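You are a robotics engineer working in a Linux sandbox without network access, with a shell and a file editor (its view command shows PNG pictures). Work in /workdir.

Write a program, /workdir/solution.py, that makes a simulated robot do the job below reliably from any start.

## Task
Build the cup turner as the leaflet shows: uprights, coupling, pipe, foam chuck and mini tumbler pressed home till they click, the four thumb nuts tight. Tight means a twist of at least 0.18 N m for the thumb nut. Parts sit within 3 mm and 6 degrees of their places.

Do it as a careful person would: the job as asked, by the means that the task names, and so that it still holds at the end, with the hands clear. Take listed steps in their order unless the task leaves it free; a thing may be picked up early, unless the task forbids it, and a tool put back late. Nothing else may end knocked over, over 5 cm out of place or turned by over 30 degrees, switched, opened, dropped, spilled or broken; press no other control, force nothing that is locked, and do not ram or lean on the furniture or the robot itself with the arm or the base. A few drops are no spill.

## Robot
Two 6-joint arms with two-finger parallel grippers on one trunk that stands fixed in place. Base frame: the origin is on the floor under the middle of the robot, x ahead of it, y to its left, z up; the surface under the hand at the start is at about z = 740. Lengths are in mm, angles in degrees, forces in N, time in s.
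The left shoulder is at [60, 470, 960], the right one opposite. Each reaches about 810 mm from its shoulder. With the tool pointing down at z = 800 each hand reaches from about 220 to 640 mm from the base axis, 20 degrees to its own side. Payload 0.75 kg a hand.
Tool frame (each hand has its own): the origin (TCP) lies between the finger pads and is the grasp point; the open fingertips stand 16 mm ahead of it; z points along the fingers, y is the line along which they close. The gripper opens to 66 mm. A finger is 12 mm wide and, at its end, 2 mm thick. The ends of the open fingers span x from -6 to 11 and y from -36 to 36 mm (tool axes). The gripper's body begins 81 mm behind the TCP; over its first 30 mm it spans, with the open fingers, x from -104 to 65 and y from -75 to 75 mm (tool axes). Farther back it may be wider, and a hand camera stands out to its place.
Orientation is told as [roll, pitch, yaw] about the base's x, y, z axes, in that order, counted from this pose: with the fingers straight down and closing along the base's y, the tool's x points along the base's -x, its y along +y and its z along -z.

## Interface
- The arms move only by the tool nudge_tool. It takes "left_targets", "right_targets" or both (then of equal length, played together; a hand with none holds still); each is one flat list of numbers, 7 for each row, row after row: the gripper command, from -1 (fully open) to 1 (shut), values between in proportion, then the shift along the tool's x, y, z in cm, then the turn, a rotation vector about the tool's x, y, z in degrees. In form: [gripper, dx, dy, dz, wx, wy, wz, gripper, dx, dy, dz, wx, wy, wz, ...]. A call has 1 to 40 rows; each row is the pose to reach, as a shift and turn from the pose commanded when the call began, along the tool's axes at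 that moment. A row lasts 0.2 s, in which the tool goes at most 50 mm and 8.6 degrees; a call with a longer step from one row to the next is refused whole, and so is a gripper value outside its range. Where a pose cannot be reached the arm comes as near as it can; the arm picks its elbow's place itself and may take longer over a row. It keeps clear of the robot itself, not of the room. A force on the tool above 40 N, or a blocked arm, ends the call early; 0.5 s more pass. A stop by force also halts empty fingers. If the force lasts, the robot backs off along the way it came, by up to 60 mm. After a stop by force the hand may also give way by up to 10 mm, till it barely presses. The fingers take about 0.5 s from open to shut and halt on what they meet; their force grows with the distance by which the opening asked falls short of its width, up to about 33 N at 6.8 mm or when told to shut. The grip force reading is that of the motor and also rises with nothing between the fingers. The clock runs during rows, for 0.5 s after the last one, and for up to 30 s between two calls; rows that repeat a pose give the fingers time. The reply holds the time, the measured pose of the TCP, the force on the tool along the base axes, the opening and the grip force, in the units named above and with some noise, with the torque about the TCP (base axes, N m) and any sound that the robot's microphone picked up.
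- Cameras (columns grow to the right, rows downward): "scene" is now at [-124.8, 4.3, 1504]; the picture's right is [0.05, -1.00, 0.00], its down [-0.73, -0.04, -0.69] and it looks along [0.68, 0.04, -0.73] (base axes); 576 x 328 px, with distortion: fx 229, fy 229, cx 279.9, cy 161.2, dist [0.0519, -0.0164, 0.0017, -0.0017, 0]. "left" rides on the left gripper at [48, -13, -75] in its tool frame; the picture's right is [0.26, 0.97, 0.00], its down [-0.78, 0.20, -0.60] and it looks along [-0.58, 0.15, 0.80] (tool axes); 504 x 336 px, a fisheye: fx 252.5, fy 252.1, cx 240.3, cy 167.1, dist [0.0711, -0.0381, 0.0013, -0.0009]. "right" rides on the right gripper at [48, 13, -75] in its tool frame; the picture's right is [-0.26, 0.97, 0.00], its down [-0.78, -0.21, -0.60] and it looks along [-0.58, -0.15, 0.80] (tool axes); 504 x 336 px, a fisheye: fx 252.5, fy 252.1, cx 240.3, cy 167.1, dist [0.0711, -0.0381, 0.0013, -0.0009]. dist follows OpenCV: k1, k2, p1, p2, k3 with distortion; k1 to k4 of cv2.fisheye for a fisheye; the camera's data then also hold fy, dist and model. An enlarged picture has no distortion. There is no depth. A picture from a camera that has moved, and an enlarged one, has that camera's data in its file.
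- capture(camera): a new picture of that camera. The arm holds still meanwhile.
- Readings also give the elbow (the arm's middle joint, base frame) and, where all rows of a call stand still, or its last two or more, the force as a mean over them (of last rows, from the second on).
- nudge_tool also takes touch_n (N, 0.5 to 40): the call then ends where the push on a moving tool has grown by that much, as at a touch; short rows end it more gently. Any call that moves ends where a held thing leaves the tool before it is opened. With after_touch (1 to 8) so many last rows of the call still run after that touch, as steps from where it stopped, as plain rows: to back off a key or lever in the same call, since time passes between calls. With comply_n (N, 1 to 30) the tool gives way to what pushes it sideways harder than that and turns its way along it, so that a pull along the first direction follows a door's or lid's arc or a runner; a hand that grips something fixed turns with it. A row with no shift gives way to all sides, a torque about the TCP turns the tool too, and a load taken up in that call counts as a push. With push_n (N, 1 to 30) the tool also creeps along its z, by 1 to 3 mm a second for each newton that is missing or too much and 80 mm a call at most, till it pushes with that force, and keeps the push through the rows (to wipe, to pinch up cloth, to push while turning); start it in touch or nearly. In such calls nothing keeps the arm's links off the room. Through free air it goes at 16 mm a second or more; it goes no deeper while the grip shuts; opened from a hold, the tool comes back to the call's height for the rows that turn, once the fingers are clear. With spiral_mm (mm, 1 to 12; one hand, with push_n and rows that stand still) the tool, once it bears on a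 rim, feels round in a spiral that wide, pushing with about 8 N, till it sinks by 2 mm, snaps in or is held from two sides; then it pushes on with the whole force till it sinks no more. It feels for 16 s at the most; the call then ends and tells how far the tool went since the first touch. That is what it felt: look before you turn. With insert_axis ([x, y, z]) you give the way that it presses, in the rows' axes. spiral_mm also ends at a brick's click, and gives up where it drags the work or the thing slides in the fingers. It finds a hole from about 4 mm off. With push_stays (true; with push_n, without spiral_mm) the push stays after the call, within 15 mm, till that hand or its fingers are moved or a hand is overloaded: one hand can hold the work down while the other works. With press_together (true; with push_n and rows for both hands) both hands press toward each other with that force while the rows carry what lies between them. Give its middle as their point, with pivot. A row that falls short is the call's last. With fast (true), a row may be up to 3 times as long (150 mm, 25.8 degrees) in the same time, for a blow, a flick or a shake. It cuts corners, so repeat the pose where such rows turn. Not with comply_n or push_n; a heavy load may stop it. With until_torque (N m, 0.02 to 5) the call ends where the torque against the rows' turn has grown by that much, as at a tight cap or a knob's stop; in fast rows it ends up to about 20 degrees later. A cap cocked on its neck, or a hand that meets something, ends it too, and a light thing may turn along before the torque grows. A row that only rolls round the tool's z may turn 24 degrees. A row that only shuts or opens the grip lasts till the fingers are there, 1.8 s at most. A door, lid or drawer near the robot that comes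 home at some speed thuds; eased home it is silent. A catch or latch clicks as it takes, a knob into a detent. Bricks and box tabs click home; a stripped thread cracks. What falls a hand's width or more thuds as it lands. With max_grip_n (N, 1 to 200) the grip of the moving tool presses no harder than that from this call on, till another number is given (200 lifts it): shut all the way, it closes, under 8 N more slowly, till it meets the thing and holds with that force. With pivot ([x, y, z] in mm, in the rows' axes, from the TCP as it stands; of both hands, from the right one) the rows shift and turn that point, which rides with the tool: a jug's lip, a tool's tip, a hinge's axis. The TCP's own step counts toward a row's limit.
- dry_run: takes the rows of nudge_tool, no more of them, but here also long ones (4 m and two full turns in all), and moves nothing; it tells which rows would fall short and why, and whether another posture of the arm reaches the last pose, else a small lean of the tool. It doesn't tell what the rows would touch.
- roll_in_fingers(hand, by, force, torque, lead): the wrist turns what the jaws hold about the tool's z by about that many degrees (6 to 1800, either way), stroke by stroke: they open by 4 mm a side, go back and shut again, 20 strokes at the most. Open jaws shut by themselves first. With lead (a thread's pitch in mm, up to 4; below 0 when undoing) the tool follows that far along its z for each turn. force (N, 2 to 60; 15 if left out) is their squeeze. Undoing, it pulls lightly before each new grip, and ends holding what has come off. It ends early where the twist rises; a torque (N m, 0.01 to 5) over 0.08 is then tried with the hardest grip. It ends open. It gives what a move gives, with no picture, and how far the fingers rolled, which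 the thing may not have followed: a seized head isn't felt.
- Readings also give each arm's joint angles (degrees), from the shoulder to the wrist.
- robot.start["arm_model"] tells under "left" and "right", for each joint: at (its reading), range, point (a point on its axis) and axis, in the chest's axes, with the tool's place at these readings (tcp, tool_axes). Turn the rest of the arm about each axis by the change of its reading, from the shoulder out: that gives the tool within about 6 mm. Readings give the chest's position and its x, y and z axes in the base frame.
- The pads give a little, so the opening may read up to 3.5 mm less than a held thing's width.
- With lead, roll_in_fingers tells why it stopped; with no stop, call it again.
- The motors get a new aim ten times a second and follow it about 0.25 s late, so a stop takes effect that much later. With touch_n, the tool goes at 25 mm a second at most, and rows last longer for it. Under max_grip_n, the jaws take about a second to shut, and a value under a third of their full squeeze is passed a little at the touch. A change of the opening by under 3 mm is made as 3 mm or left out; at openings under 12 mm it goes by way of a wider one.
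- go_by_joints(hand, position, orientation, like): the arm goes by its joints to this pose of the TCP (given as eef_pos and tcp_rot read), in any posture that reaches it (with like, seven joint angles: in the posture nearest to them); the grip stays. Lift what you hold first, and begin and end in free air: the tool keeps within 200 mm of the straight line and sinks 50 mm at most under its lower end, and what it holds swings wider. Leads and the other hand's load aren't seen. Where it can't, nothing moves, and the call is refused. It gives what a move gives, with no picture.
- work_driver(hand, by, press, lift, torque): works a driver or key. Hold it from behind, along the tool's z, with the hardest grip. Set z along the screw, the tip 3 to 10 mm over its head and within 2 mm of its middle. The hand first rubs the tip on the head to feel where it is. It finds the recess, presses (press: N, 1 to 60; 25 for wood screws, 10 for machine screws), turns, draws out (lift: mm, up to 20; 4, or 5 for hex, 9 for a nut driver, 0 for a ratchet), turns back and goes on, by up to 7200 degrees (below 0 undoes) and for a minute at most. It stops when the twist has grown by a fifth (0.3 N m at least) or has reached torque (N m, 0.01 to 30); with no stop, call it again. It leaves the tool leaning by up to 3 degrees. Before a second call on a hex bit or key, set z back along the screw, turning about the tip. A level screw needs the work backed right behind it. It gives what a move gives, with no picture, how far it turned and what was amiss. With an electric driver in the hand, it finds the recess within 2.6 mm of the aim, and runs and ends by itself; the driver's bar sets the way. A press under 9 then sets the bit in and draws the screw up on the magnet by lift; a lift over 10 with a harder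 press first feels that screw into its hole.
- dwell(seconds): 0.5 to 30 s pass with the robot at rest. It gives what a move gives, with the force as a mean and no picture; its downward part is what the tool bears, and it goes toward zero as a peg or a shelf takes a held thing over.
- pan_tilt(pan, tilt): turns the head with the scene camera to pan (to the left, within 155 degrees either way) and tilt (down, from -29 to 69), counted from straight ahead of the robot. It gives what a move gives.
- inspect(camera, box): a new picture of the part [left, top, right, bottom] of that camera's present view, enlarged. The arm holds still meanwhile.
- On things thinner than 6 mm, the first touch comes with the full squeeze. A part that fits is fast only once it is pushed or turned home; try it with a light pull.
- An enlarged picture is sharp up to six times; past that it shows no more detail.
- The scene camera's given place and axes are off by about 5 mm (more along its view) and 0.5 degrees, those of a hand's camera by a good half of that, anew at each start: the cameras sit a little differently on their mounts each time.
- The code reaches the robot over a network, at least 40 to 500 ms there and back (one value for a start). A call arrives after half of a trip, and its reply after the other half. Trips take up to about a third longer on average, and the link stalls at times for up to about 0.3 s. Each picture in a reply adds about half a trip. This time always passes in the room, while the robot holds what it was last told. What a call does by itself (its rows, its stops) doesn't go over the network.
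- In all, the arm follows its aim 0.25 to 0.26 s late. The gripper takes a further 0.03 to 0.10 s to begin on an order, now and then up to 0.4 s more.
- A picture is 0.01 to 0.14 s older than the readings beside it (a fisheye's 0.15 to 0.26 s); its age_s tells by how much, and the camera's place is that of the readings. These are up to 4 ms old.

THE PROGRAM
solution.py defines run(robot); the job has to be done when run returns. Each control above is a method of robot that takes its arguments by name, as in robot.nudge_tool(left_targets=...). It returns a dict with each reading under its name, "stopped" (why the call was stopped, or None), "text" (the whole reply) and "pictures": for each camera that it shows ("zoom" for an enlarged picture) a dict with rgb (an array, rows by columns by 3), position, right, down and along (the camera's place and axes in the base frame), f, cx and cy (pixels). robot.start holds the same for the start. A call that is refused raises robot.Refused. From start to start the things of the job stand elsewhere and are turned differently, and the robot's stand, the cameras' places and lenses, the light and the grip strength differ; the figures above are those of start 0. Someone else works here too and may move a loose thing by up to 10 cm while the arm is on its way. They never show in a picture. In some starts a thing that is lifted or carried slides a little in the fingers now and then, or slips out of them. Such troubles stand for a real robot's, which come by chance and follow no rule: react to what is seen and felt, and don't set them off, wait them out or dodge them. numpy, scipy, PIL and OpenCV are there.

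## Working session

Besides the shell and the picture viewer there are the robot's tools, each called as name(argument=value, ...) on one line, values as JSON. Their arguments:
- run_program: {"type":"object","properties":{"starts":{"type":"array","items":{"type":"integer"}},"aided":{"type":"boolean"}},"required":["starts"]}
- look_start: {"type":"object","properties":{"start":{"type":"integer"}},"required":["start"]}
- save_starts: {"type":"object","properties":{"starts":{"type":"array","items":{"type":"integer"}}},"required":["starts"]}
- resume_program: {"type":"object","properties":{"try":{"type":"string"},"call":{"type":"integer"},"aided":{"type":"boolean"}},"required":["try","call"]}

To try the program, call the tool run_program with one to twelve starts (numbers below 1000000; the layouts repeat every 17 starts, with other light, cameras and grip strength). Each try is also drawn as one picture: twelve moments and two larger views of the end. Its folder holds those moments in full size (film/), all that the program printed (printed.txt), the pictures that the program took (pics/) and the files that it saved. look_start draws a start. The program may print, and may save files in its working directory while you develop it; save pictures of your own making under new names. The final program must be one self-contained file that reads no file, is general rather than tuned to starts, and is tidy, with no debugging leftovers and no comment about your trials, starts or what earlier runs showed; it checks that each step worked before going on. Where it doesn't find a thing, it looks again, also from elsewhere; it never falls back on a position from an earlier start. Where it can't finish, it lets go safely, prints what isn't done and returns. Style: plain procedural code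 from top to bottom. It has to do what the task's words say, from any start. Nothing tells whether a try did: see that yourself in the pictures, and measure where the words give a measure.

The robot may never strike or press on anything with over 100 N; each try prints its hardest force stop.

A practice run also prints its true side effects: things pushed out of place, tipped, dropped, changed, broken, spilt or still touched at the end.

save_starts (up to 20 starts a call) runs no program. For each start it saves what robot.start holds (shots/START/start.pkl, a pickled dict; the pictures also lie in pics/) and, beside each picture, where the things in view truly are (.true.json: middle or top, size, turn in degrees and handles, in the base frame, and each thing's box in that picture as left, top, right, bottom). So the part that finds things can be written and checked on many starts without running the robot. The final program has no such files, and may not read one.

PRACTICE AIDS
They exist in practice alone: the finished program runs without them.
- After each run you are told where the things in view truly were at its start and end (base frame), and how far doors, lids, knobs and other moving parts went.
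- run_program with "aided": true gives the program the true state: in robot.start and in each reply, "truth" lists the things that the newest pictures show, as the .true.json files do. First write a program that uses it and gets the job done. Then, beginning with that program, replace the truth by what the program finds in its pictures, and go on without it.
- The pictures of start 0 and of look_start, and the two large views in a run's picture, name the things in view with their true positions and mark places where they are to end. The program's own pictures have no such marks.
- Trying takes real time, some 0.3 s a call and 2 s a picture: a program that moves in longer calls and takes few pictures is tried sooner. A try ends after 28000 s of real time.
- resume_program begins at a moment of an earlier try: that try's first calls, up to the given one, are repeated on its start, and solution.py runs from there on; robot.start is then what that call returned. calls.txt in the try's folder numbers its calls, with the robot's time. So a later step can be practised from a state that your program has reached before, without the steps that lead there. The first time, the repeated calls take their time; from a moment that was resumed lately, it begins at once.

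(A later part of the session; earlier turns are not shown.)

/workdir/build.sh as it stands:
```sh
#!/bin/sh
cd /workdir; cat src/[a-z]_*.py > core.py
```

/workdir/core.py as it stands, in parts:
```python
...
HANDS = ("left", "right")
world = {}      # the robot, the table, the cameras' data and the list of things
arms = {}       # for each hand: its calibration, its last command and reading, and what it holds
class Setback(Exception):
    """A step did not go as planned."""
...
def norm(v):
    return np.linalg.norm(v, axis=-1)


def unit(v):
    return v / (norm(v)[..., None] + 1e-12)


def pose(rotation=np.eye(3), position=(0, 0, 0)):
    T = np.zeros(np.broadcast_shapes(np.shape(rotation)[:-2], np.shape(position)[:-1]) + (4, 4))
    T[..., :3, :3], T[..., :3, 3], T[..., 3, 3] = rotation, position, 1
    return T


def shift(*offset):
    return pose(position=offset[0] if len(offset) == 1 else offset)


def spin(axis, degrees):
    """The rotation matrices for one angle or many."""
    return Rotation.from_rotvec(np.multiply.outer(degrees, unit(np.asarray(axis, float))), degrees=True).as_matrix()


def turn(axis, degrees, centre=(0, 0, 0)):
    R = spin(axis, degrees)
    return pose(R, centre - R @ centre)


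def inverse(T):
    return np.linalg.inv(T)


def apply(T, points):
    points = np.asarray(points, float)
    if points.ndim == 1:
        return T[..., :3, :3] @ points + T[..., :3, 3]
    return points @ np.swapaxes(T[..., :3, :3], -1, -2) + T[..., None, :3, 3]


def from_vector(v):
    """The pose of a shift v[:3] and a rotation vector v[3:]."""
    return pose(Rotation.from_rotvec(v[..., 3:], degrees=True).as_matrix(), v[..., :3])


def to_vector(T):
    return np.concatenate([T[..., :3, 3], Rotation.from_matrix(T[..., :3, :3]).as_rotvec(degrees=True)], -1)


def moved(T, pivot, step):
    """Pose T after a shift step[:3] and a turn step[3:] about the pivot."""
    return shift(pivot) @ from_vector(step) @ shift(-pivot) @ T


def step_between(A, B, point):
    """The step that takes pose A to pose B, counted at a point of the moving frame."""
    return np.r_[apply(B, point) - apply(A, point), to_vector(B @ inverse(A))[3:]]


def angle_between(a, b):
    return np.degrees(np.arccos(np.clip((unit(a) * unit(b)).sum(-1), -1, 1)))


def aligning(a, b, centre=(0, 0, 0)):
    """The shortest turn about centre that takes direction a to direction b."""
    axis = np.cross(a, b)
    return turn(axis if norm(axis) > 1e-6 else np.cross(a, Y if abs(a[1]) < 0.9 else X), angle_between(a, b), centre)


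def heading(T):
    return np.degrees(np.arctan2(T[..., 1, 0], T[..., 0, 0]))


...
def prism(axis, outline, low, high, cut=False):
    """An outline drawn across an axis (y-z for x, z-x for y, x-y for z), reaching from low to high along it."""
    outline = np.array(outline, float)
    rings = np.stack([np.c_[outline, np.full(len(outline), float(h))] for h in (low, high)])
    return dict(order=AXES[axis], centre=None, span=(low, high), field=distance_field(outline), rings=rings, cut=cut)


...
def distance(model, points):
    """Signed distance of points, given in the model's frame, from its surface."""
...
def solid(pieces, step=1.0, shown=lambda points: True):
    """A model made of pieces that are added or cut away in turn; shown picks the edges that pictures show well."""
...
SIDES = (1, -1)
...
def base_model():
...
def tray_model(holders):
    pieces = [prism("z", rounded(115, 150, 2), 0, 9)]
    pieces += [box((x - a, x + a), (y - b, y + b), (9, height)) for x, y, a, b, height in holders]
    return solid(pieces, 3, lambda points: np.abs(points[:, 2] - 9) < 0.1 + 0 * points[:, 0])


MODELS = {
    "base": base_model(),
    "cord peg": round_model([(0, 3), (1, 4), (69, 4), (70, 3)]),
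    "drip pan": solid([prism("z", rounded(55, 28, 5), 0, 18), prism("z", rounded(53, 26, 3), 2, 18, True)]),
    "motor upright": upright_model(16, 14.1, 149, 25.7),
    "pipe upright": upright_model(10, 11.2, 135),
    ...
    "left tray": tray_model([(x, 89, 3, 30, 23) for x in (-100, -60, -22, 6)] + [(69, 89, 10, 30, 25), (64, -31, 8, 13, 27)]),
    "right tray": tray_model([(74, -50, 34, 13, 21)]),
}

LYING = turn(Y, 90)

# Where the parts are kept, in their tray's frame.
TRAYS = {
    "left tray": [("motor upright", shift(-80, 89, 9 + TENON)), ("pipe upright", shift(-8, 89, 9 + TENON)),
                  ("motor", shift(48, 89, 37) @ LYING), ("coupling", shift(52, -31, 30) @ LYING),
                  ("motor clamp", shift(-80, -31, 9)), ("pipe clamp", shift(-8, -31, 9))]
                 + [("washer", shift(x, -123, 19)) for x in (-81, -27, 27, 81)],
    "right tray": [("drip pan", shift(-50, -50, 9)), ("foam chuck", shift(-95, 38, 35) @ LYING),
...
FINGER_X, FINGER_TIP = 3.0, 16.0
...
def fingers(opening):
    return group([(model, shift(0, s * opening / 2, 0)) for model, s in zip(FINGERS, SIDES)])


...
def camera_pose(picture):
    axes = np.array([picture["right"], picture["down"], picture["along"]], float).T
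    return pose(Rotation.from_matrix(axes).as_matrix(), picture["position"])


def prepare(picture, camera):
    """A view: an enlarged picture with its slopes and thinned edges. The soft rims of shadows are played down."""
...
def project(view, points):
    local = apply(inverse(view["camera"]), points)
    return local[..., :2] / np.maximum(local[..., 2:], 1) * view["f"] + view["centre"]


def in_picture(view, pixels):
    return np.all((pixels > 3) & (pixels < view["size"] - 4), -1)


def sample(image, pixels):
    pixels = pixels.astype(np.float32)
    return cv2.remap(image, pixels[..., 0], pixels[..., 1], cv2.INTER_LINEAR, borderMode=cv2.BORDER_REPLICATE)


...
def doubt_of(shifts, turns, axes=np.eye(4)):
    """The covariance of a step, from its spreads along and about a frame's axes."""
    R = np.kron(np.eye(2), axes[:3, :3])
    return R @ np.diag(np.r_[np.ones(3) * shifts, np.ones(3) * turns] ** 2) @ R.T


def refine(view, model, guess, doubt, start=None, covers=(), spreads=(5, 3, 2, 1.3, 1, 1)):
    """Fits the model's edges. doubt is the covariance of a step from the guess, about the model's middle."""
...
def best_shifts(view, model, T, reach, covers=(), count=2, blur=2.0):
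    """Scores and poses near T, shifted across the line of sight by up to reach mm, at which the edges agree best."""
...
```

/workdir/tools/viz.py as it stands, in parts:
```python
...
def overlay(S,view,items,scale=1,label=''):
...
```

```bash
cd /workdir; export OMP_NUM_THREADS=1; cat > src/e_arms.py <<'E'


# ---------------------------------------------------------------- the arms

SHOULDERS = {"left": np.array([60.0, 470, 960]), "right": np.array([60.0, -470, 960])}
UPPER_ARM, FOREARM, HAND = np.array([60.0, 0, 300]), 300.0, 199.8
JOINT_LOW, JOINT_HIGH = np.array([-130, -80, 24, -140, 16, -164]), np.array([130, 63, 165, 140, 119, 164])
FLANGE, DOWN = spin(Y, 90), np.diag([-1.0, 1, -1])


def arm_poses(hand, q):
    """The tool's pose, the elbow and the wrist for one set of joint angles or many."""
    R = spin(Z, q[..., 0]) @ spin(Y, q[..., 1])
    elbow = SHOULDERS[hand] + R @ UPPER_ARM
    R = R @ spin(Y, q[..., 2] - 90)
    wrist = elbow + FOREARM * R[..., 0]
    R = R @ spin(X, q[..., 3]) @ spin(Y, q[..., 4]) @ spin(X, q[..., 5]) @ FLANGE
    return pose(R, wrist + HAND * R[..., 2]), elbow, wrist


def joints_for(hand, T):
    """Joint angles for one tool pose or many; beyond reach the arm is stretched toward it."""
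    x, y, z = (T[..., :3, 3] - HAND * T[..., :3, 2] - SHOULDERS[hand]).T
    out, upper = np.hypot(x, y), norm(UPPER_ARM)
    span = np.hypot(out, z)
    rise = np.arctan2(z, out) + np.arccos(np.clip((upper ** 2 + span ** 2 - FOREARM ** 2) / (2 * upper * span), -1, 1))
    waist = np.degrees(np.arctan2(y, x))
    shoulder = np.degrees(np.arctan2(UPPER_ARM[2], UPPER_ARM[0]) - rise)
    dip = np.degrees(np.arctan2(upper * np.sin(rise) - z, out - upper * np.cos(rise)))
    M = spin(Y, -dip) @ spin(Z, -waist) @ T[..., :3, :3] @ FLANGE.T
    wrist = np.degrees([np.arctan2(M[..., 1, 0], -M[..., 2, 0]), np.arccos(np.clip(M[..., 0, 0], -1, 1)),
                        np.arctan2(M[..., 0, 1], M[..., 0, 2])])
    return np.stack([waist, shoulder, dip - shoulder + 90, *wrist], -1)


def joint_room(q):
    """Degrees left to the nearest joint limit."""
    return np.minimum(q - JOINT_LOW, JOINT_HIGH - q).min(-1)


def friction_band(hand, q):
    """A joint comes to rest in a band beside its aim: the band's middle and half its width."""
    T, elbow, wrist = arm_poses(hand, q)
    lever = 0.83 * elbow + 1.02 * wrist + 0.4 * T[..., :3, 3] - 2.25 * SHOULDERS[hand]
    load = 9.81e-3 * (lever * spin(Z, q[..., 0])[..., 0]).sum(-1)[..., None] * np.eye(6)[1]
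    return [0, 0.23, 0.34, 0, 0, 0] + 0.142 * load, arms[hand]["friction"] + 0.099 * load


def read_pose(reply, hand):
    return pose(Rotation.from_euler("xyz", reply[hand + "_tcp_rot"], degrees=True).as_matrix() @ DOWN, reply[hand + "_eef_pos"])


def joints(hand):
    """The true joint angles: the readings and their calibrated offsets."""
    return arms[hand]["read"] + arms[hand]["offsets"]


def tool_pose(hand):
    return arm_poses(hand, joints(hand))[0]


def take_readings(reply):
    for hand, arm in arms.items():
        arm.update(read=joints_for(hand, read_pose(reply, hand)), opening=reply[hand + "_gripper_width"],
                   force=np.array(reply.get(hand + "_mean force", reply[hand + "_force"])))
        if arm["held"]:
            arm["held"]["pose"] = tool_pose(hand) @ arm["held"]["in hand"]
    return reply


def forget_aim(hand):
    """After the robot has moved by itself, its aim is taken to lie in the middle of the friction band."""
    arms[hand].update(aim=arms[hand]["read"] - friction_band(hand, joints(hand))[0], trust=0.0)


def send(aims, **options):
    """Runs rows of joint aims for one hand or both. The last aim of the shorter list is held."""
    count = max(len(rows) for rows in aims.values())
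    aims = {hand: np.vstack([arms[hand]["aim"], rows] + [rows[-1]] * (count - len(rows))) for hand, rows in aims.items()}
    tools = [arm_poses(hand, rows)[0] for hand, rows in aims.items()]
    steps = np.array([to_vector(inverse(T[:-1]) @ T[1:]) for T in tools])
    splits = np.maximum(norm(steps[..., :3]) / 47, norm(steps[..., 3:]) / 8.2).max(0).astype(int) + 1
    places = np.concatenate([k + np.arange(1, n + 1) / n for k, n in enumerate(splits)])
    for chunk in np.array_split(places, np.ceil(len(places) / 40)):
        targets = {}
        for hand, rows in aims.items():
            q = np.array([np.interp(chunk, np.arange(count + 1), column) for column in rows.T]).T
            v = to_vector(inverse(arm_poses(hand, arms[hand]["aim"])[0]) @ arm_poses(hand, q)[0])
            targets[hand + "_targets"] = np.c_[np.full(len(q), arms[hand]["grip"]), v[:, :3] / 10, v[:, 3:]].ravel().tolist()
            arms[hand]["aim"] = q[-1]
        reply = take_readings(world["robot"].nudge_tool(**targets, **options))
        if reply["stopped"]:
            for hand in aims:
                forget_aim(hand)
            raise Setback(f"the move was stopped: {reply['stopped']}")
    return reply


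def paced(hand, path, speed):
    """Rows along a path of joint angles, at up to speed mm/s and gentle at both ends."""
    T = arm_poses(hand, path)[0]
    steps = to_vector(inverse(T[:-1]) @ T[1:])
    turns = np.maximum(norm(steps[:, 3:]), 0.7 * np.abs(np.diff(path, axis=0)).max(1))
    rows = np.r_[0, np.cumsum(np.maximum(norm(steps[:, :3]) / (0.2 * speed), turns / min(7.5, speed / 12)) + 1e-6)]
    weights = np.r_[0.5, np.ones(int(rows[-1])), 0.5] if rows[-1] > 0.5 else np.ones(1)
    return np.array([np.interp(np.cumsum(weights) / weights.sum() * rows[-1], rows, column) for column in path.T]).T


def aims_for(hand, rows):
    """Aims that lead each joint through its friction to the wanted angles."""
    steps = np.diff(np.vstack([joints(hand), rows]), axis=0)
    way = np.sign(steps) * (np.abs(steps) > 0.035 / len(rows))
    middle, half = friction_band(hand, rows)
    return rows - arms[hand]["offsets"] - middle + way * half, way[-1]


def follow(hand, path, speed):
    """Moves through free air along a path of joint angles, and learns from where the joints end."""
    arm, rows = arms[hand], paced(hand, path, speed)
    aims, way = aims_for(hand, rows)
    resting = rows[-1] - arm["offsets"] - friction_band(hand, rows[-1])[0]
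    send({hand: np.vstack([aims, aims[-1], resting])})
    miss = joints(hand) - rows[-1]
    arm["aim"] = arm["aim"] + miss * (1 - 0.7 * arm["trust"])
    arm["friction"] = np.clip(arm["friction"] - 0.12 * arm["trust"] * way * np.clip(miss, -0.3, 0.3), 0.03, 0.8)
    arm["trust"] = min(arm["trust"] + 0.5, 1)


def straight_line(hand, start, end):
    step = step_between(start, end, np.zeros(3))
    shares = np.linspace(0, 1, int(max(norm(step[:3]) / 8, norm(step[3:]) / 3)) + 2)
    return joints_for(hand, moved(start, start[:3, 3], shares[:, None] * step))


def glide(hand, target, speed=100):
    path = straight_line(hand, tool_pose(hand), target)
    if joint_room(path).min() < min(-7, joint_room(path[0]) - 1) or np.abs(np.diff(path, axis=0)).max() > 25:
        raise Setback("the arm can't go there in a straight line")
    follow(hand, path, speed)


def settle(hand, target, tolerance=0.6, point=np.zeros(3), way=-Z):
    """Goes to a pose and corrects till a point of the tool is within the tolerance, or three times that along a way."""
    for _ in range(9):
        glide(hand, target, 60)
        miss = step_between(target, tool_pose(hand), point)
        if norm(miss[:3] - 2 / 3 * (miss[:3] @ way) * way) < tolerance and norm(miss[3:]) < 1:
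            return
        tolerance *= 1.08


def set_opening(hand, opening, **options):
    """Opens the fingers to a width; 0 shuts them with their whole force."""
    arms[hand]["grip"] = float(np.clip(1 - opening / 33, -1, 1))
    send({hand: [arms[hand]["aim"]] * 2}, **options)
E
cat > src/f_paths.py <<'E'


# ---------------------------------------------------------------- keeping clear

def gripper_balls():
    """Balls that fill the gripper: x, y, z, radius, and how far y follows the opening."""
    balls = []
    for back, s, k in itertools.product((1.3, 4, 8, 13, 19, 26, 34, 44, 56, 70), SIDES, (-1, 0, 1)):
        radius = 1.2 + 0.16 * back
        balls.append((FINGER_X + k * (3.7 + 0.2 * back), s * (0.1 + 0.1 * back + radius), FINGER_TIP - back, radius, s / 2))
    balls += [(x, y, -86, 16, 0) for x in (-9, 15) for y in np.linspace(-63, 63, 7)]
    balls += [(x, y, z, 18, 0) for x in (-97, -72, -47) for y in (-11, 11) for z in (-101, -123)]
    balls += [(50, y, -80, 18, 0) for y in (-13, 13)] + [(-8, 0, -115, 38, 0), (0, 0, -160, 40, 0), (0, 0, -200, 42, 0)]
    return np.array(balls)


GRIPPER = gripper_balls()
FINGER_BALLS = GRIPPER[:, 4] != 0


def spread_points(points, count):
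    """Some of the points, as far apart as can be."""
    chosen, gaps = [], norm(points - points.mean(0)) + 1e3
    for _ in range(count):
        chosen.append(points[gaps.argmax()])
        gaps = np.minimum(gaps, norm(points - chosen[-1]))
    return np.array(chosen)


SKINS = {kind: spread_points(np.r_[model["points"], model["hull"]], 70) for kind, model in MODELS.items()}


def gripper_points(opening):
    return GRIPPER[:, :3] + np.outer(GRIPPER[:, 4], Y) * opening


def arm_balls(hand, q, opening, held=None):
    """Centres and radii of balls for the gripper, the forearm and what is held, for rows of joint angles."""
    T, elbow, wrist = arm_poses(hand, q)
    load = apply(held["in hand"], SKINS[held["kind"]]) if held else np.zeros((0, 3))
    forearm = wrist[:, None] + np.linspace(0.15, 1, 7)[:, None] * (elbow - wrist)[:, None]
    return (np.concatenate([apply(T, gripper_points(opening)), forearm, apply(T, load)], 1),
            np.r_[GRIPPER[:, 3], np.full(7, 40), np.zeros(len(load))])


def standing_things(*but):
    """The things whose places are known and that no hand holds."""
    left_out = [*but, *(arm["held"] for arm in arms.values())]
    return [thing for thing in world["things"] if thing["pose"] is not None and not any(thing is other for other in left_out)]


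def middle_of(thing):
    return apply(thing["pose"], MODELS[thing["kind"]]["middle"])


def gaps(centres, radii, things, horizon=25):
    """How far each ball is from the table, the wall and the things, up to a horizon."""
    radii = np.broadcast_to(radii, centres.shape[:-1])
    gap = np.minimum(np.minimum(centres[..., 2] - world["table"], world["wall"] - centres[..., 1]) - radii, horizon)
    for thing in things:
        model = MODELS[thing["kind"]]
        local = apply(inverse(thing["pose"]), centres)
        near = (np.abs(local - model["middle"]) - (model["high"] - model["middle"])).max(-1) < radii + horizon
        if near.any():
            gap[near] = np.minimum(gap[near], distance(model, local[near]) - radii[near])
    return gap


def other(hand):
    return HANDS[hand == "left"]


def arm_gaps(hand, q, opening, things, held=None, horizon=25, mind_other=True):
    """The gaps of an arm's balls, for rows of joint angles."""
    centres, radii = arm_balls(hand, q, opening, held)
    gap = gaps(centres, radii, things, horizon)
    if mind_other:
        (others,), their_radii = arm_balls(other(hand), joints(other(hand))[None], arms[other(hand)]["opening"])
        for centre, radius in zip(others[their_radii > 6], their_radii[their_radii > 6]):
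            if norm(centres[:, 0] - centre).min() < 620:
                gap = np.minimum(gap, norm(centres - centre) - radii - radius)
    return gap


def raised(hand, q, height):
    """Joint angles like q, with the tool at some height at least, and drawn in as far as that needs."""
    T, _, wrist = arm_poses(hand, q)
    lift = max(height - T[2, 3], 0) * Z
    arm = wrist + lift - SHOULDERS[hand]
    surplus = max(norm(arm[:2]) - np.sqrt(max(595 ** 2 - arm[2] ** 2, 0)), 0)
    return np.clip(joints_for(hand, shift(lift - surplus * unit(arm * [1, 1, 0])) @ T), JOINT_LOW, JOINT_HIGH)


def through(corners):
    legs = [np.linspace(a, b, int(np.abs((b - a) * [1, 1, 1, 0.4, 0.4, 0.25]).max() / 1.2) + 2)[1:] for a, b in itertools.pairwise(corners)]
    return np.vstack([corners[0], *legs])


def travel(hand, target, margin=18):
    """Goes to a pose by the shortest of some routes that keeps clear of everything."""
    arm, here, there = arms[hand], joints(hand), joints_for(hand, target)
    routes = [[here, there]]
    for height in np.arange(min(tool_pose(hand)[2, 3], target[2, 3]) + 35, 1130, 45):
        up, down = raised(hand, here, height), raised(hand, there, height)
        routes += [[here, up, there], [here, down, there], [here, up, down, there]]
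    paths = sorted((through(route) for route in routes), key=lambda path: len(paced(hand, path, 230)))
    best = (-np.inf, None)
    for path in paths:
        gap = arm_gaps(hand, path, arm["opening"], standing_things(), arm["held"], margin + 5)
        covered = np.r_[0, np.cumsum(norm(np.diff(arm_poses(hand, path)[0][:, :3, 3], axis=0)))][:, None]
        wanted = np.minimum(gap[0].min() + 0.2 * covered, gap[-1].min() + 0.2 * (covered[-1] - covered))
        best = max(best, ((gap - np.minimum(wanted, margin)).min(), path), key=lambda entry: entry[0])
        if best[0] > -0.5:
            break
    if best[0] < -0.6 * margin:
        raise Setback("no clear way was found")
    follow(hand, best[1], 230)


def park(hand):
    """Draws a hand back to where it hides nothing."""
    target = pose(DOWN, [220, 0.85 * SHOULDERS[hand][1], 1100])
    if norm(tool_pose(hand)[:3, 3] - target[:3, 3]) > 40:
        travel(hand, target)


def leaning_tools(leans=(0, 15, 30, 45), rolls=range(0, 360, 30)):
    """Orientations of a tool that points down or leans to any side."""
    tilts = [spin([np.cos(a), np.sin(a), 0], lean) for lean in leans for a in np.radians(range(0, 360, 45) if lean else [0])]
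    return pose(np.array([tilt @ spin(Z, roll) @ DOWN for tilt in tilts for roll in rolls]))


def viewpoints(hand, point, away, margin=35):
    """Clear tool poses, and their joint angles, from which the hand's camera sees a point above its fingers."""
    eye = arms[hand]["mount"]
    T = shift(point) @ leaning_tools() @ shift(-apply(eye, away * unit(np.array([0, -0.22, 1]))))
    q = joints_for(hand, T)
    keep = joint_room(q) > 4
    T, q = T[keep], q[keep]
    keep = arm_gaps(hand, q, arms[hand]["opening"], standing_things(), arms[hand]["held"], margin + 1).min(1, initial=99) > margin
    return T[keep], q[keep]
E
cat > src/g_look.py <<'E'


# ---------------------------------------------------------------- finding things

# Colours against the table's: log red / green, log blue / green and log brightness, as middle and spread.
WOOD, PLAIN = ((0.28, -0.23, -0.2), (0.13, 0.13, 0.5)), (0.11, 0.06)
COLOURS = {
    "leaflet": ((*PLAIN, 0.3), (0.06, 0.06, 0.15)), "base": ((0.2, -0.14, 0.1), (0.08, 0.11, 0.3)),
    "left tray": ((0.09, 0.1, -0.55), (0.05, 0.05, 0.22)), "right tray": ((0.09, 0.1, -0.55), (0.05, 0.05, 0.22)),
    "motor upright": WOOD, "pipe upright": WOOD, "motor clamp": WOOD, "pipe clamp": WOOD,
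    "cord peg": ((0.33, 0.03, -0.75), (0.14, 0.09, 0.35)), "drip pan": ((-0.26, 0.55, -0.4), (0.17, 0.2, 0.5)),
    "motor": ((0.09, 0.01, -0.4), (0.05, 0.06, 0.45)), "washer": ((*PLAIN, 0.1), (0.05, 0.05, 0.3)),
    "thumb nut": ((0.85, 0.08, -0.4), (0.33, 0.16, 0.5)), "coupling": ((0.33, -0.35, -0.55), (0.13, 0.22, 0.4)),
    "pipe": ((*PLAIN, 0.2), (0.05, 0.05, 0.25)), "foam chuck": ((-0.22, -0.68, -0.3), (0.17, 0.25, 0.5)),
    "tumbler": ((0.5, 0.31, -0.1), (0.26, 0.16, 0.45)), "table": ((0, 0, -0.1), (0.05, 0.06, 0.4)),
}


def shades(rgb):
    level = np.log(rgb + 8)
    return np.stack([level[..., 0] - level[..., 1], level[..., 2] - level[..., 1], level.mean(-1)], -1)


def likeness(view, kind):
    """How much each pixel has the colour of a kind of thing."""
    middle, spread = COLOURS[kind]
    return np.exp(-0.5 * norm((shades(view["rgb"]) - world["table shade"] - middle) / spread) ** 3 / 1.7).astype(np.float32)


def snap(camera, points):
    """A view of the part of a camera's picture that holds the points."""
    lens = world["lenses"][camera]
    eye = world["scene"] if camera == "scene" else tool_pose(camera) @ arms[camera]["mount"]
    local = apply(inverse(eye), points)
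    angle = np.radians(np.minimum(angle_between(local, Z), 60))[:, None]
    pixels = unit(local[:, :2]) * lens["f"] * (np.tan(angle) if camera == "scene" else angle * (1 + 0.05 * angle ** 2))
    size = np.array(lens["rgb"].shape[1::-1])
    low, high = (np.clip(corner + [lens["cx"], lens["cy"]], 0, size) for corner in (pixels.min(0), pixels.max(0)))
    shape = size / size[1] if camera == "scene" else np.ones(2)
    half = shape * np.clip(((high - low) / shape).max() / 2 + 3, size[1] / 11, size[1] / 2)
    centre = np.clip((low + high) / 2, half, size - half)
    reply = world["robot"].inspect(camera=camera, box=[int(v) for v in np.r_[centre - half, centre + half]])
    return dict(prepare(reply["pictures"]["zoom"], eye), name=camera)


def around(point, radius):
    return point + radius * np.r_[np.eye(3), -np.eye(3)]


def outline_of(model, T, slack):
    return np.vstack([around(point, slack) for point in apply(T, model["corners"])])


def covers_in(view, *but):
    """What may stand between the camera and a thing: the fingers and the other things."""
    covers = [(fingers(arms[hand]["opening"]), tool_pose(hand), 0.8) for hand in HANDS
              if hand == view["name"] or in_picture(view, project(view, tool_pose(hand)[:3, 3]))]
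    for thing in world["things"]:
        if thing["pose"] is not None and not any(thing is left_out for left_out in but):
            pixels = project(view, apply(thing["pose"], MODELS[thing["kind"]]["corners"]))
            if np.all(pixels.max(0) > 0) and np.all(pixels.min(0) < view["size"]):
                covers.append((MODELS[thing["kind"]], thing["pose"], -0.9))
    return covers


def silhouette(view, model, T):
    mask = np.zeros(view["size"][::-1], np.uint8)
    pixels = np.clip(project(view, apply(T, model["hull"])), -3000, 3000)
    return cv2.fillConvexPoly(mask, cv2.convexHull(np.round(pixels).astype(np.int32)), 1)


def fit_near(view, model, T, doubt, covers):
    """The best fit of a model that is within its doubt of pose T."""
    reach = 2.5 * np.sqrt(np.linalg.eigvalsh(doubt[:3, :3])[-1])
    twist = np.sqrt(doubt[5, 5])
    turns = (0, -1.3 * twist, 1.3 * twist) if np.radians(twist) * model["radius"] > 1.5 else (0,)
    hits = [hit for a in turns for hit in best_shifts(view, model, turn(Z, a, apply(T, model["middle"])) @ T, reach, covers, blur=2.5)]
    starts = [T] + [start for _, start in sorted(hits, key=lambda hit: -hit[0])[:3]]
    return max((refine(view, model, T, doubt, start, covers) for start in starts), key=merit)


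def merit(fit):
    return fit["score"] - 0.004 * fit["surprise"]


def rest_orientations(kind, step):
    """The ways a kind of thing can lie, at headings some degrees apart."""
    found = []
    for up in RESTS[kind]:
        turns = SYMMETRY.get(kind, 1) if up[:2] == (0, 0) else 1
        headings = np.arange(0, 360 / turns, step) if turns < ROUND else [0]
        found += [turn(Z, a) @ aligning(np.array(up, float), Z) for a in headings]
    return found


def let_down(kind, T, way):
    """Pose T, slid along a way till the thing lies on the table, a tray or the base."""
    supports = [thing for thing in standing_things() if thing["kind"] in ("base", *TRAYS) and kind not in ("base", "leaflet", *TRAYS)]
    skin = apply(T, SKINS[kind])
    offsets = np.outer(world["table"] + np.arange(30, -0.1, -0.5) - apply(T, MODELS[kind]["hull"])[:, 2].min(), way / way[2])
    touching = gaps(skin + offsets[:, None], 0, supports, 2).min(1) < 0.1
    return shift(offsets[touching.argmax() if touching.any() else -1]) @ T


def search(view, thing, spot, reach, tint):
    """The best fit of a thing lying in any way near a spot. tint tells which pixels may belong to it."""
    kind, model, covers = thing["kind"], MODELS[thing["kind"]], covers_in(view, thing)
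    per_mm = view["f"] / apply(inverse(view["camera"]), spot)[2]
    tinted = dict(view, edges=view["edges"] * cv2.dilate(tint, np.ones((7, 7)))[..., None], blurred={})
    step, blur = np.clip(600 / model["radius"], 5, 15), max(2, round(0.035 * model["radius"] * per_mm))
    hits = []
    for R in rest_orientations(kind, step):
        T = let_down(kind, shift(spot) @ R @ shift(-model["middle"]), unit(spot - view["camera"][:3, 3]))
        hits += best_shifts(tinted, model, T, reach, (), 1, blur)
    fits = []
    for _, T in sorted(hits, key=lambda hit: -hit[0])[:12]:
        T = let_down(kind, T, unit(apply(T, model["middle"]) - view["camera"][:3, 3]))
        tilt = np.clip(400 / model["radius"] - 2, 0.3, 12)
        fit = refine(view, model, T, doubt_of((8, 8, 3), (tilt, tilt, step)), None, covers, (7, 5, 4, 3, 2, 1.5, 1, 1))
        inside = tint[silhouette(view, model, fit["pose"]) > 0]
        fits.append(dict(fit, score=fit["score"] * min(1, 0.5 + 1.5 * inside.sum() / (inside.size + 1))))
    return max(fits, key=merit, default=dict(score=0, surprise=0))


def unexplained(view, thing):
    """Which pixels have a thing's colour and belong to nothing else."""
    tint = likeness(view, thing["kind"])
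    for known in standing_things(thing):
        if known["kind"] not in TRAYS:
            mask = cv2.dilate(silhouette(view, MODELS[known["kind"]], known["pose"]), np.ones((3, 3)))
            tint[mask > 0] *= 0.5 if known["kind"] == "base" and thing["kind"] not in TRAYS else 0
    return tint


def table_views():
    return [snap("scene", np.array([(x, y + s * 270, world["table"]) for x in (230, 800) for s in SIDES])) for y in (440, 0, -440)]


def colour_spots(views, thing):
    """Places on the table where a thing's colour gathers, the likeliest first."""
    model, cell = MODELS[thing["kind"]], 3.0
    grid = np.stack(np.meshgrid(np.arange(world["front"], 900, cell), np.arange(-750, world["wall"], cell),
                                [world["table"] + min(model["radius"] / 2, 25)], indexing="ij"), -1)[:, :, 0]
    tint = np.zeros(grid.shape[:2], np.float32)
    for view in views:
        pixels = project(view, grid)
        tint = np.maximum(tint, sample(unexplained(view, thing), pixels) * in_picture(view, pixels))
    width = 0.4 * model["radius"] / cell
    tint = cv2.GaussianBlur(tint, (0, 0), width) - 0.7 * cv2.GaussianBlur(tint, (0, 0), 3 * width)
    peaks = (tint >= cv2.dilate(tint, np.ones((2 * int(width) + 7,) * 2))) & (tint > 0.25 * tint.max())
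    return grid[peaks][np.argsort(-tint[peaks])]


def find(thing, views):
    """Looks over the whole table for a thing, with the scene camera."""
    thing["pose"], radius, best = None, MODELS[thing["kind"]]["radius"], dict(score=0, surprise=0)
    for spot in colour_spots(views, thing)[:6]:
        view = snap("scene", around(spot, radius + 30))
        best = max(best, search(view, thing, spot, 0.4 * radius + 15, unexplained(view, thing)), key=merit)
        if best["score"] > 0.55:
            break
    if best["score"] < 0.33:
        raise Setback(f"the {thing['kind']} was not found")
    thing.update(pose=best["pose"], doubt=best["doubt"] + doubt_of((3, 3, 2), 1))
E
python - <<'E'
s=open('src/c_parts.py').read()
s=s.replace('''    "base": base_model(),''','''    "leaflet": solid([prism("y", [(0, 0), (262, 152), (0, 250)], -212, 212)], 4, lambda points: points[:, 0] < 0.6 * points[:, 2] + 2),
    "base": base_model(),''')
s=s.replace("lambda points: np.abs(points[:, 2] - 9) < 0.1 + 0 * points[:, 0])","lambda points: (points[:, 2] > 8) & (np.abs(points[:, :2] / [113, 148]).max(1) > 1))")
s=s.replace('tray_model([(74, -50, 34, 13, 21)])','tray_model([(74, -50, 34, 13, 21)] + [(x, -120, 6, 6, 14) for x in (-81, -27, 27, 81)])')
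s=s.replace('''LYING = turn(Y, 90)
''','''# How many turns about its z leave a part as it was.
ROUND = 24
SYMMETRY = {"left tray": 2, "right tray": 2, "drip pan": 2, "motor upright": 2, "pipe upright": 2, "motor clamp": 2, "pipe clamp": 2,
            "thumb nut": 6, **dict.fromkeys(("cord peg", "motor", "washer", "coupling", "pipe", "foam chuck", "tumbler"), ROUND)}

# The ways a part can lie: which of its directions is up.
UPRIGHT, INVERTED, ON_FACE, ON_EDGE = (0, 0, 1), (0, 0, -1), (1, 0, 0), (0, 1, 0)
RESTS = {
    **dict.fromkeys(("leaflet", "base", "left tray", "right tray", "washer"), [UPRIGHT]),
    **dict.fromkeys(("motor upright", "pipe upright"), [UPRIGHT, ON_FACE, ON_EDGE]),
    **dict.fromkeys(("motor clamp", "pipe clamp"), [UPRIGHT, INVERTED, ON_FACE, ON_EDGE]),
    **dict.fromkeys(("coupling", "foam chuck", "tumbler"), [ON_FACE, UPRIGHT, INVERTED]),
    "drip pan": [UPRIGHT, INVERTED, ON_EDGE, ON_FACE], "cord peg": [ON_FACE], "pipe": [(1, 0, 0.015)],
    "motor": [ON_FACE, UPRIGHT, (0.69, 0, -0.72)], "thumb nut": [UPRIGHT, INVERTED, ON_EDGE, (0, 0.81, 0.59)],
}

LYING = turn(Y, 90)
''')
open('src/c_parts.py','w').write(s)
E
cat > src/h_survey.py <<'E'


# ---------------------------------------------------------------- survey and calibration

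def new_thing(kind, place=None):
    world["things"].append(dict(kind=kind, pose=place, doubt=doubt_of(8, 3), seat=None))
    return world["things"][-1]


def the(kind):
    return next(thing for thing in world["things"] if thing["kind"] == kind)


def wake(robot):
    """Takes over the robot's data and draws both hands back."""
    pictures = robot.start["pictures"]
    world.update(robot=robot, lenses=pictures, table=740.0, front=200.0, wall=700.0, things=[])
    for hand in HANDS:
        arms[hand] = dict(offsets=np.zeros(6), friction=np.array([0.14, 0.24, 0.42, 0.15, 0.2, 0.2]), grip=-1.0, held=None,
                          mount=inverse(read_pose(robot.start, hand)) @ camera_pose(pictures[hand]))
    take_readings(robot.start)
    for hand in HANDS:
        forget_aim(hand)
    for hand in HANDS:
        glide(hand, shift(0, 0, max(1040 - tool_pose(hand)[2, 3], 5)) @ tool_pose(hand))
        park(hand)
    take_readings(robot.pan_tilt(pan=0, tilt=50))
    world["scene"] = camera_pose(robot.capture(camera="scene")["pictures"]["scene"])


def survey_table():
    """Finds the table's colour and edges, the leaflet, the base and the trays."""
    views = table_views()
    shade = shades(views[1]["rgb"]).reshape(-1, 3)
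    world["table shade"] = np.median(shade[shade[:, 0] < np.percentile(shade[:, 0], 35)], 0)
    grid = np.stack(np.meshgrid(np.arange(150, 600, 2.0), np.arange(-200, 200, 4.0), [world["table"]], indexing="ij"), -1)[:, :, 0]
    pixels = project(views[1], grid)
    bare = (sample(likeness(views[1], "table"), pixels) * in_picture(views[1], pixels)).mean(1)
    world["front"] = grid[np.argmax(cv2.blur(bare, (1, 9)) > 0.5 * bare.max()), 0, 0]
    for kind in ("base", "leaflet"):
        find(new_thing(kind), views)
    trays = [new_thing(kind) for kind in TRAYS]
    for tray, view in zip(trays, views[::2]):
        find(tray, [view])
        if heading(tray["pose"]) > 0:
            tray["pose"] = tray["pose"] @ turn(Z, 180)
    world["wall"] = middle_of(trays[0])[1] + 340


def calibration_views(hand):
    """Fits of the fingers, the base and the hand's tray, from postures that differ as much as possible."""
    sightings, postures = [], [joints(hand)]
    for kind, away in (("base", 330), ("base", 280), ("base", 330), ("base", 280), (hand + " tray", 380)):
        thing = the(kind)
        T, q = viewpoints(hand, middle_of(thing), away, 70)
        novelty = norm((q[:, None] - postures) * [1, 1, 1, 1, 1, 0.3]).min(1) - 0.12 * np.abs(q - joints(hand)).max(1)
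        travel(hand, T[np.argmax(novelty - 1e3 * (T[:, 2, 3] < world["table"] + 190))], 60)
        postures.append(joints(hand))
        view = snap(hand, around(apply(tool_pose(hand) @ arms[hand]["mount"], 100 * Z), 80))
        seen = [("fingers", fit_near(view, fingers(arms[hand]["opening"]), tool_pose(hand), doubt_of(4, 0.4), ())),
                (kind, fit_near(view, MODELS[kind], thing["pose"], doubt_of(16, 3.5), covers_in(view, thing)))]
        sightings += [dict(fit, kind=kind, camera=hand, eye=view["camera"], read=arms[hand]["read"], opening=arms[hand]["opening"])
                      for kind, fit in seen if fit["score"] > 0.3]
    park(hand)
    return sightings


def calibrate():
    """Finds the joints' offsets, the cameras' true places and the table's height that best explain what is seen."""
    kinds, sightings = ("base", *TRAYS), []
    for kind in kinds:
        view = snap("scene", outline_of(MODELS[kind], the(kind)["pose"], 10))
        sightings.append(dict(fit_near(view, MODELS[kind], the(kind)["pose"], doubt_of(8, 2), ()), kind=kind, camera="scene", eye=view["camera"]))
    for hand in HANDS:
        sightings += calibration_views(hand)
    for sighting in sightings:
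        sighting["middle"] = (fingers(sighting["opening"]) if sighting["kind"] == "fingers" else MODELS[sighting["kind"]])["middle"]
        floor = doubt_of(0.1, 0.1) if sighting["kind"] == "fingers" else doubt_of(0.3, 0.12 if sighting["kind"] == "base" else 0.3)
        sighting["weight"] = np.linalg.cholesky(np.linalg.inv(sighting["doubt"] + floor)).T
    spreads = np.r_[([0.8] * 3 + [2.5] * 3 + [2.5] * 3 + [0.3] * 3) * 2, [6] * 3, [0.5] * 3, [20, 20, 5] * 3, 1]

    def unpacked(x):
        offsets = {hand: arms[hand]["offsets"] + x[12 * k:12 * k + 6] for k, hand in enumerate(HANDS)}
        mounts = {hand: arms[hand]["mount"] @ from_vector(x[12 * k + 6:12 * k + 12]) for k, hand in enumerate(HANDS)}
        places = {kind: shift(*(the(kind)["pose"][:2, 3] + step[:2]), world["table"] + x[-1]) @ turn(Z, heading(the(kind)["pose"]) + step[2])
                  for kind, step in zip(kinds, x[30:39].reshape(3, 3))}
        return offsets, mounts, world["scene"] @ from_vector(x[24:30]), places

    def misfits(x):
        offsets, mounts, scene, places = unpacked(x)
        rows = [x / spreads]
        for sighting in sightings:
            camera = sighting["camera"]
            if camera != "scene":
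                places["fingers"] = arm_poses(camera, sighting["read"] + offsets[camera])[0]
            eye = scene if camera == "scene" else places["fingers"] @ mounts[camera]
            expected = sighting["eye"] @ inverse(eye) @ places[sighting["kind"]]
            rows.append(sighting["weight"] @ step_between(sighting["pose"], expected, sighting["middle"]))
        return np.concatenate(rows)

    x = least_squares(misfits, np.zeros(len(spreads)), x_scale=spreads, loss="soft_l1", max_nfev=25).x
    x = least_squares(misfits, x, x_scale=spreads, loss="cauchy", f_scale=2.5, max_nfev=10).x
    offsets, mounts, world["scene"], places = unpacked(x)
    world["table"] += x[-1]
    for hand in HANDS:
        arms[hand].update(offsets=offsets[hand], mount=mounts[hand])
    for kind in kinds:
        the(kind).update(pose=places[kind], doubt=doubt_of((1, 1, 0.3), (0.1, 0.1, 0.3)))
    return sightings, misfits(x)


def survey_parts():
    """Checks each part's place on its tray, and looks over the table for those that are not there."""
    missing = []
    for tray, stock in TRAYS.items():
        parts = [new_thing(kind, the(tray)["pose"] @ place) for kind, place in stock]
        view = snap("scene", np.vstack([apply(part["pose"], MODELS[part["kind"]]["corners"]) for part in parts + [the(tray)]]))
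        for part in parts:
            model = MODELS[part["kind"]]
            fit = fit_near(view, model, part["pose"], doubt_of((2, 2, 0.5), (0.5, 0.5, 2)), covers_in(view, part))
            tint = likeness(view, part["kind"])[silhouette(view, model, fit["pose"]) > 0].mean()
            part.update(pose=fit["pose"], doubt=fit["doubt"] + doubt_of((2, 2, 0.3), (0.5, 0.5, 1)))
            if fit["score"] < 0.36 or tint < 0.25 or part["kind"] == "thumb nut":
                missing.append(part)
    for part in missing:
        part["pose"] = None
    views = table_views()
    for part in missing:
        find(part, views)
E
cat > dev.py <<'E'
"""development helpers: logging of pictures and fits"""
import os; os.environ['OMP_NUM_THREADS']=os.environ['OPENBLAS_NUM_THREADS']='1'
import sys,time,pickle,importlib.util,shutil; sys.path[:0]=['/workdir/tools']
import numpy as np,cv2,viz
cv2.setNumThreads(1); np.set_printoptions(suppress=True,linewidth=170,precision=1)
def load():
    shutil.copy('/workdir/core.py','core_used.py')
    sp=importlib.util.spec_from_file_location('core','core_used.py'); S=importlib.util.module_from_spec(sp); sp.loader.exec_module(S); return S
LOG=open('log.txt','w',buffering=1); T0=time.time(); st=dict(calls=0,t=0,n=0,truth={},last=None)
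def log(*a): print(f"[{st['calls']} {st['t']:.0f}s]",*a,file=LOG)
class Spy:
    def __init__(s,r): s.r=r; s.start=r.start; s.Refused=r.Refused
    def __getattr__(s,n):
        def f(**k):
            r=getattr(s.r,n)(**k); st['calls']+=1; st['t']=r.get('t',st['t']) or st['t']
            if 'truth' in r and n in('capture','inspect'): st['truth']=r['truth']
            if n not in('capture','inspect'):
                st['last']=r
                extra=[l for l in r['text'].split('\n') if l and not l.startswith(('t:','left_','right_','chest','head'))]
                if extra or r['stopped']: log('  >>',n,r['stopped'],extra)
            return r
        return f
def show(S,view,items,label):
    st['n']+=1; os.makedirs('ov',exist_ok=True)
    cv2.imwrite(f"ov/{st['n']:03d}.jpg",viz.overlay(S,view,items,1,f"{st['n']} {label}"),[1,92])
def name(S,m): return next((k for k,v in S.MODELS.items() if v is m),'group')
def watch(S,keep=False):
    fn,se=S.fit_near,S.search
    def dump(view,**k):
        if keep: pickle.dump(dict(pic=dict(rgb=view['raw'],f=view['f'],cx=view['centre'][0],cy=view['centre'][1]),camera=view['camera'],name=view['name'],**k),open(f"ov/{st['n']:03d}.pkl",'wb'))
    pr=S.prepare; S.prepare=lambda p,c:dict(pr(p,c),raw=p['rgb'])
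    def fit_near(view,m,T,d,cov):
        f=fn(view,m,T,d,cov); l=f"{name(S,m)} {view['name']} sc {f['score']:.2f} su {f['surprise']:.0f} n{f['count']}"; e=S.step_between(T,f['pose'],m['middle'])
        show(S,view,[(m,f['pose'],cov)],l+f"\n{e}"); log(f"  #{st['n']}",l,e); dump(view,kind=name(S,m),T=T,doubt=d,fit=f,covers=[(name(S,c),P,fr) for c,P,fr in cov],arms={h:(S.tool_pose(h),S.arms[h]['opening']) for h in S.HANDS}); return f
    def search(view,th,*a):
        t=time.process_time(); f=se(view,th,*a); m=S.MODELS[th['kind']]; l=f"search {th['kind']} {view['name']} sc {f['score']:.2f} su {f['surprise']:.0f}"
        show(S,view,[(m,f['pose'])] if 'pose' in f else [],l); log(f"  #{st['n']}",l,*( (S.apply(f['pose'],m['middle']),'up',f['pose'][2,:3].round(2).tolist()) if 'pose' in f else ()),'%.1fs'%(time.process_time()-t)); return f
    S.fit_near,S.search=fit_near,search
def save(S,tag):
    w={k:v for k,v in S.world.items() if k!='robot'}; pickle.dump((w,S.arms,st['calls']),open(f'state_{tag}.pkl','wb')); log('SAVED',tag,'real %.0f cpu %.0f'%(time.time()-T0,time.process_time()))
def restore(S,robot,fn):
    w,a,st['calls']=pickle.load(open(fn,'rb')); S.world.update(w,robot=robot); S.arms.update(a)
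E
cat > solution.py <<'E'
import sys; sys.path.insert(0,'/workdir')
import dev; from dev import log,np
def run(robot):
    S=dev.load(); dev.watch(S); robot=Spy=dev.Spy(robot)
    S.wake(robot); S.survey_table(); log('front',S.world['front'],S.world['table shade'].round(2).tolist())
    si,mis=S.calibrate()
    for s,m in zip(si,mis[40:].reshape(-1,6)): log(s['camera'],s['kind'],m)
    for h in S.HANDS: log(h,S.arms[h]['offsets'].round(2).tolist(),S.arms[h]['friction'].round(2).tolist())
    log('table',S.world['table'])
    S.survey_parts()
    for t in S.world['things']: log(t['kind'],S.middle_of(t),S.heading(t['pose']).round(1),t['pose'][2,:3].round(2).tolist())
    dev.save(S,'survey')
E
./build.sh; python -c "import core"
```

```text
(no output)
```

run_program(starts=[0,7])

```text
start 0: the program ran to its end; ended at 163 s after 64 calls; force stops 0; side effects: none; picture: runs/011_start0/film.png
truly, at the start (base frame, mm): turner base middle [481.0, 73.0, 753.0], turned -114.0 degrees; motor clamp middle [390.0, 530.0, 764.0], turned -31.0 degrees; thick washer middle [308.0, 497.0, 760.0], turned 91.0 degrees; thick washer middle [309.0, 443.0, 760.0], turned 91.0 degrees; pipe clamp middle [401.0, 426.0, 760.0], turned -89.0 degrees; thick washer middle [310.0, 389.0, 760.0], turned 91.0 degrees; thick washer middle [311.0, 335.0, 760.0], turned 91.0 degrees; gear motor middle [523.0, 351.0, 777.0], turned -180.0 degrees; drip pan middle [406.0, -212.0, 758.0], turned -95.0 degrees; cord peg middle [396.0, -317.0, 786.0], turned 85.0 degrees; cord peg middle [393.0, -353.0, 786.0], turned 85.0 degrees; motor upright middle [520.0, 500.0, 823.0], turned -89.0 degrees; thumb nut middle [340.0, -174.0, 762.0], turned 85.0 degrees; thumb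 nut middle [306.0, -130.0, 749.0], turned 86.0 degrees; pipe upright middle [521.0, 428.0, 816.0], turned -89.0 degrees; thumb nut middle [330.0, -282.0, 762.0], turned 85.0 degrees
truly, at the end (base frame, mm): turner base middle [481.0, 73.0, 753.0], turned -114.0 degrees; motor clamp middle [390.0, 530.0, 764.0], turned -31.0 degrees; thick washer middle [308.0, 497.0, 760.0], turned 91.0 degrees; thick washer middle [309.0, 443.0, 760.0], turned 91.0 degrees; pipe clamp middle [401.0, 426.0, 760.0], turned -89.0 degrees; thick washer middle [310.0, 389.0, 760.0], turned 91.0 degrees; thick washer middle [311.0, 335.0, 760.0], turned 91.0 degrees; gear motor middle [523.0, 351.0, 777.0], turned -180.0 degrees; drip pan middle [406.0, -212.0, 758.0], turned -95.0 degrees; cord peg middle [396.0, -317.0, 786.0], turned 85.0 degrees; cord peg middle [393.0, -353.0, 786.0], turned 85.0 degrees; motor upright middle [520.0, 500.0, 823.0], turned -89.0 degrees; thumb nut middle [340.0, -174.0, 762.0], turned 85.0 degrees; thumb nut middle [306.0, -130.0, 749.0], turned 86.0 degrees; pipe upright middle [521.0, 428.0, 816.0], turned -89.0 degrees; thumb nut middle [330.0, -282.0, 762.0], turned 85.0 degrees

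start 7: the program crashed; ended at 18 s after 13 calls; force stops 0; side effects: none; picture: runs/011_start7/film.png
truly, at the start (base frame, mm): turner base middle [527.0, -2.0, 753.0], turned 63.0 degrees; motor clamp middle [529.0, 363.0, 767.0], turned -95.0 degrees; thick washer middle [423.0, 391.0, 760.0], turned 90.0 degrees; thick washer middle [423.0, 337.0, 760.0], turned 90.0 degrees; pipe clamp middle [515.0, 318.0, 760.0], turned -90.0 degrees; gear motor middle [635.0, 241.0, 777.0], turned 179.0 degrees; drip pan middle [497.0, -300.0, 758.0], turned -90.0 degrees; cord peg middle [497.0, -406.0, 786.0], turned 90.0 degrees; cord peg middle [497.0, -442.0, 786.0], turned 90.0 degrees; motor upright middle [641.0, 524.0, 756.0], turned -130.0 degrees; thumb nut middle [402.0, -237.0, 757.0], turned -40.0 degrees; thumb nut middle [442.0, -321.0, 759.0], turned -162.0 degrees; pipe upright middle [635.0, 318.0, 816.0], turned -90.0 degrees; thumb nut middle [398.0, -372.0, 757.0], turned 3.0 degrees; thumb nut middle [396.0, -474.0, 749.0], turned -177.0 degrees; brass coupling middle [515.0, 242.0, 770.0], turned 179.0 degrees
truly, at the end (base frame, mm): turner base middle [527.0, -2.0, 753.0], turned 63.0 degrees; motor clamp middle [529.0, 363.0, 767.0], turned -95.0 degrees; thick washer middle [423.0, 391.0, 760.0], turned 90.0 degrees; thick washer middle [423.0, 337.0, 760.0], turned 90.0 degrees; pipe clamp middle [515.0, 318.0, 760.0], turned -90.0 degrees; thick washer middle [423.0, 283.0, 760.0], turned 90.0 degrees; thick washer middle [423.0, 229.0, 760.0], turned 90.0 degrees; gear motor middle [635.0, 241.0, 777.0], turned 179.0 degrees; drip pan middle [497.0, -300.0, 758.0], turned -90.0 degrees; cord peg middle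 [497.0, -406.0, 786.0], turned 90.0 degrees; cord peg middle [497.0, -442.0, 786.0], turned 90.0 degrees; motor upright middle [641.0, 524.0, 756.0], turned -130.0 degrees; thumb nut middle [402.0, -237.0, 757.0], turned -40.0 degrees; thumb nut middle [442.0, -321.0, 759.0], turned -162.0 degrees; pipe upright middle [635.0, 318.0, 816.0], turned -90.0 degrees; thumb nut middle [398.0, -372.0, 757.0], turned 3.0 degrees
Traceback (most recent call last):
  File "solution.py", line 5, in run
    S.wake(robot); S.survey_table(); log('front',S.world['front'],S.world['table shade'].round(2).tolist())
                   ~~~~~~~~~~~~~~^^
  File "/workdir/runs/011_start7/core_used.py", line 1006, in survey_table
    find(new_thing(kind), views)
    ~~~~^^^^^^^^^^^^^^^^^^^^^^^^
  File "/workdir/runs/011_start7/core_used.py", line 964, in find
    raise Setback(f"the {thing['kind']} was not found")
core.Setback: the leaflet was not found
```

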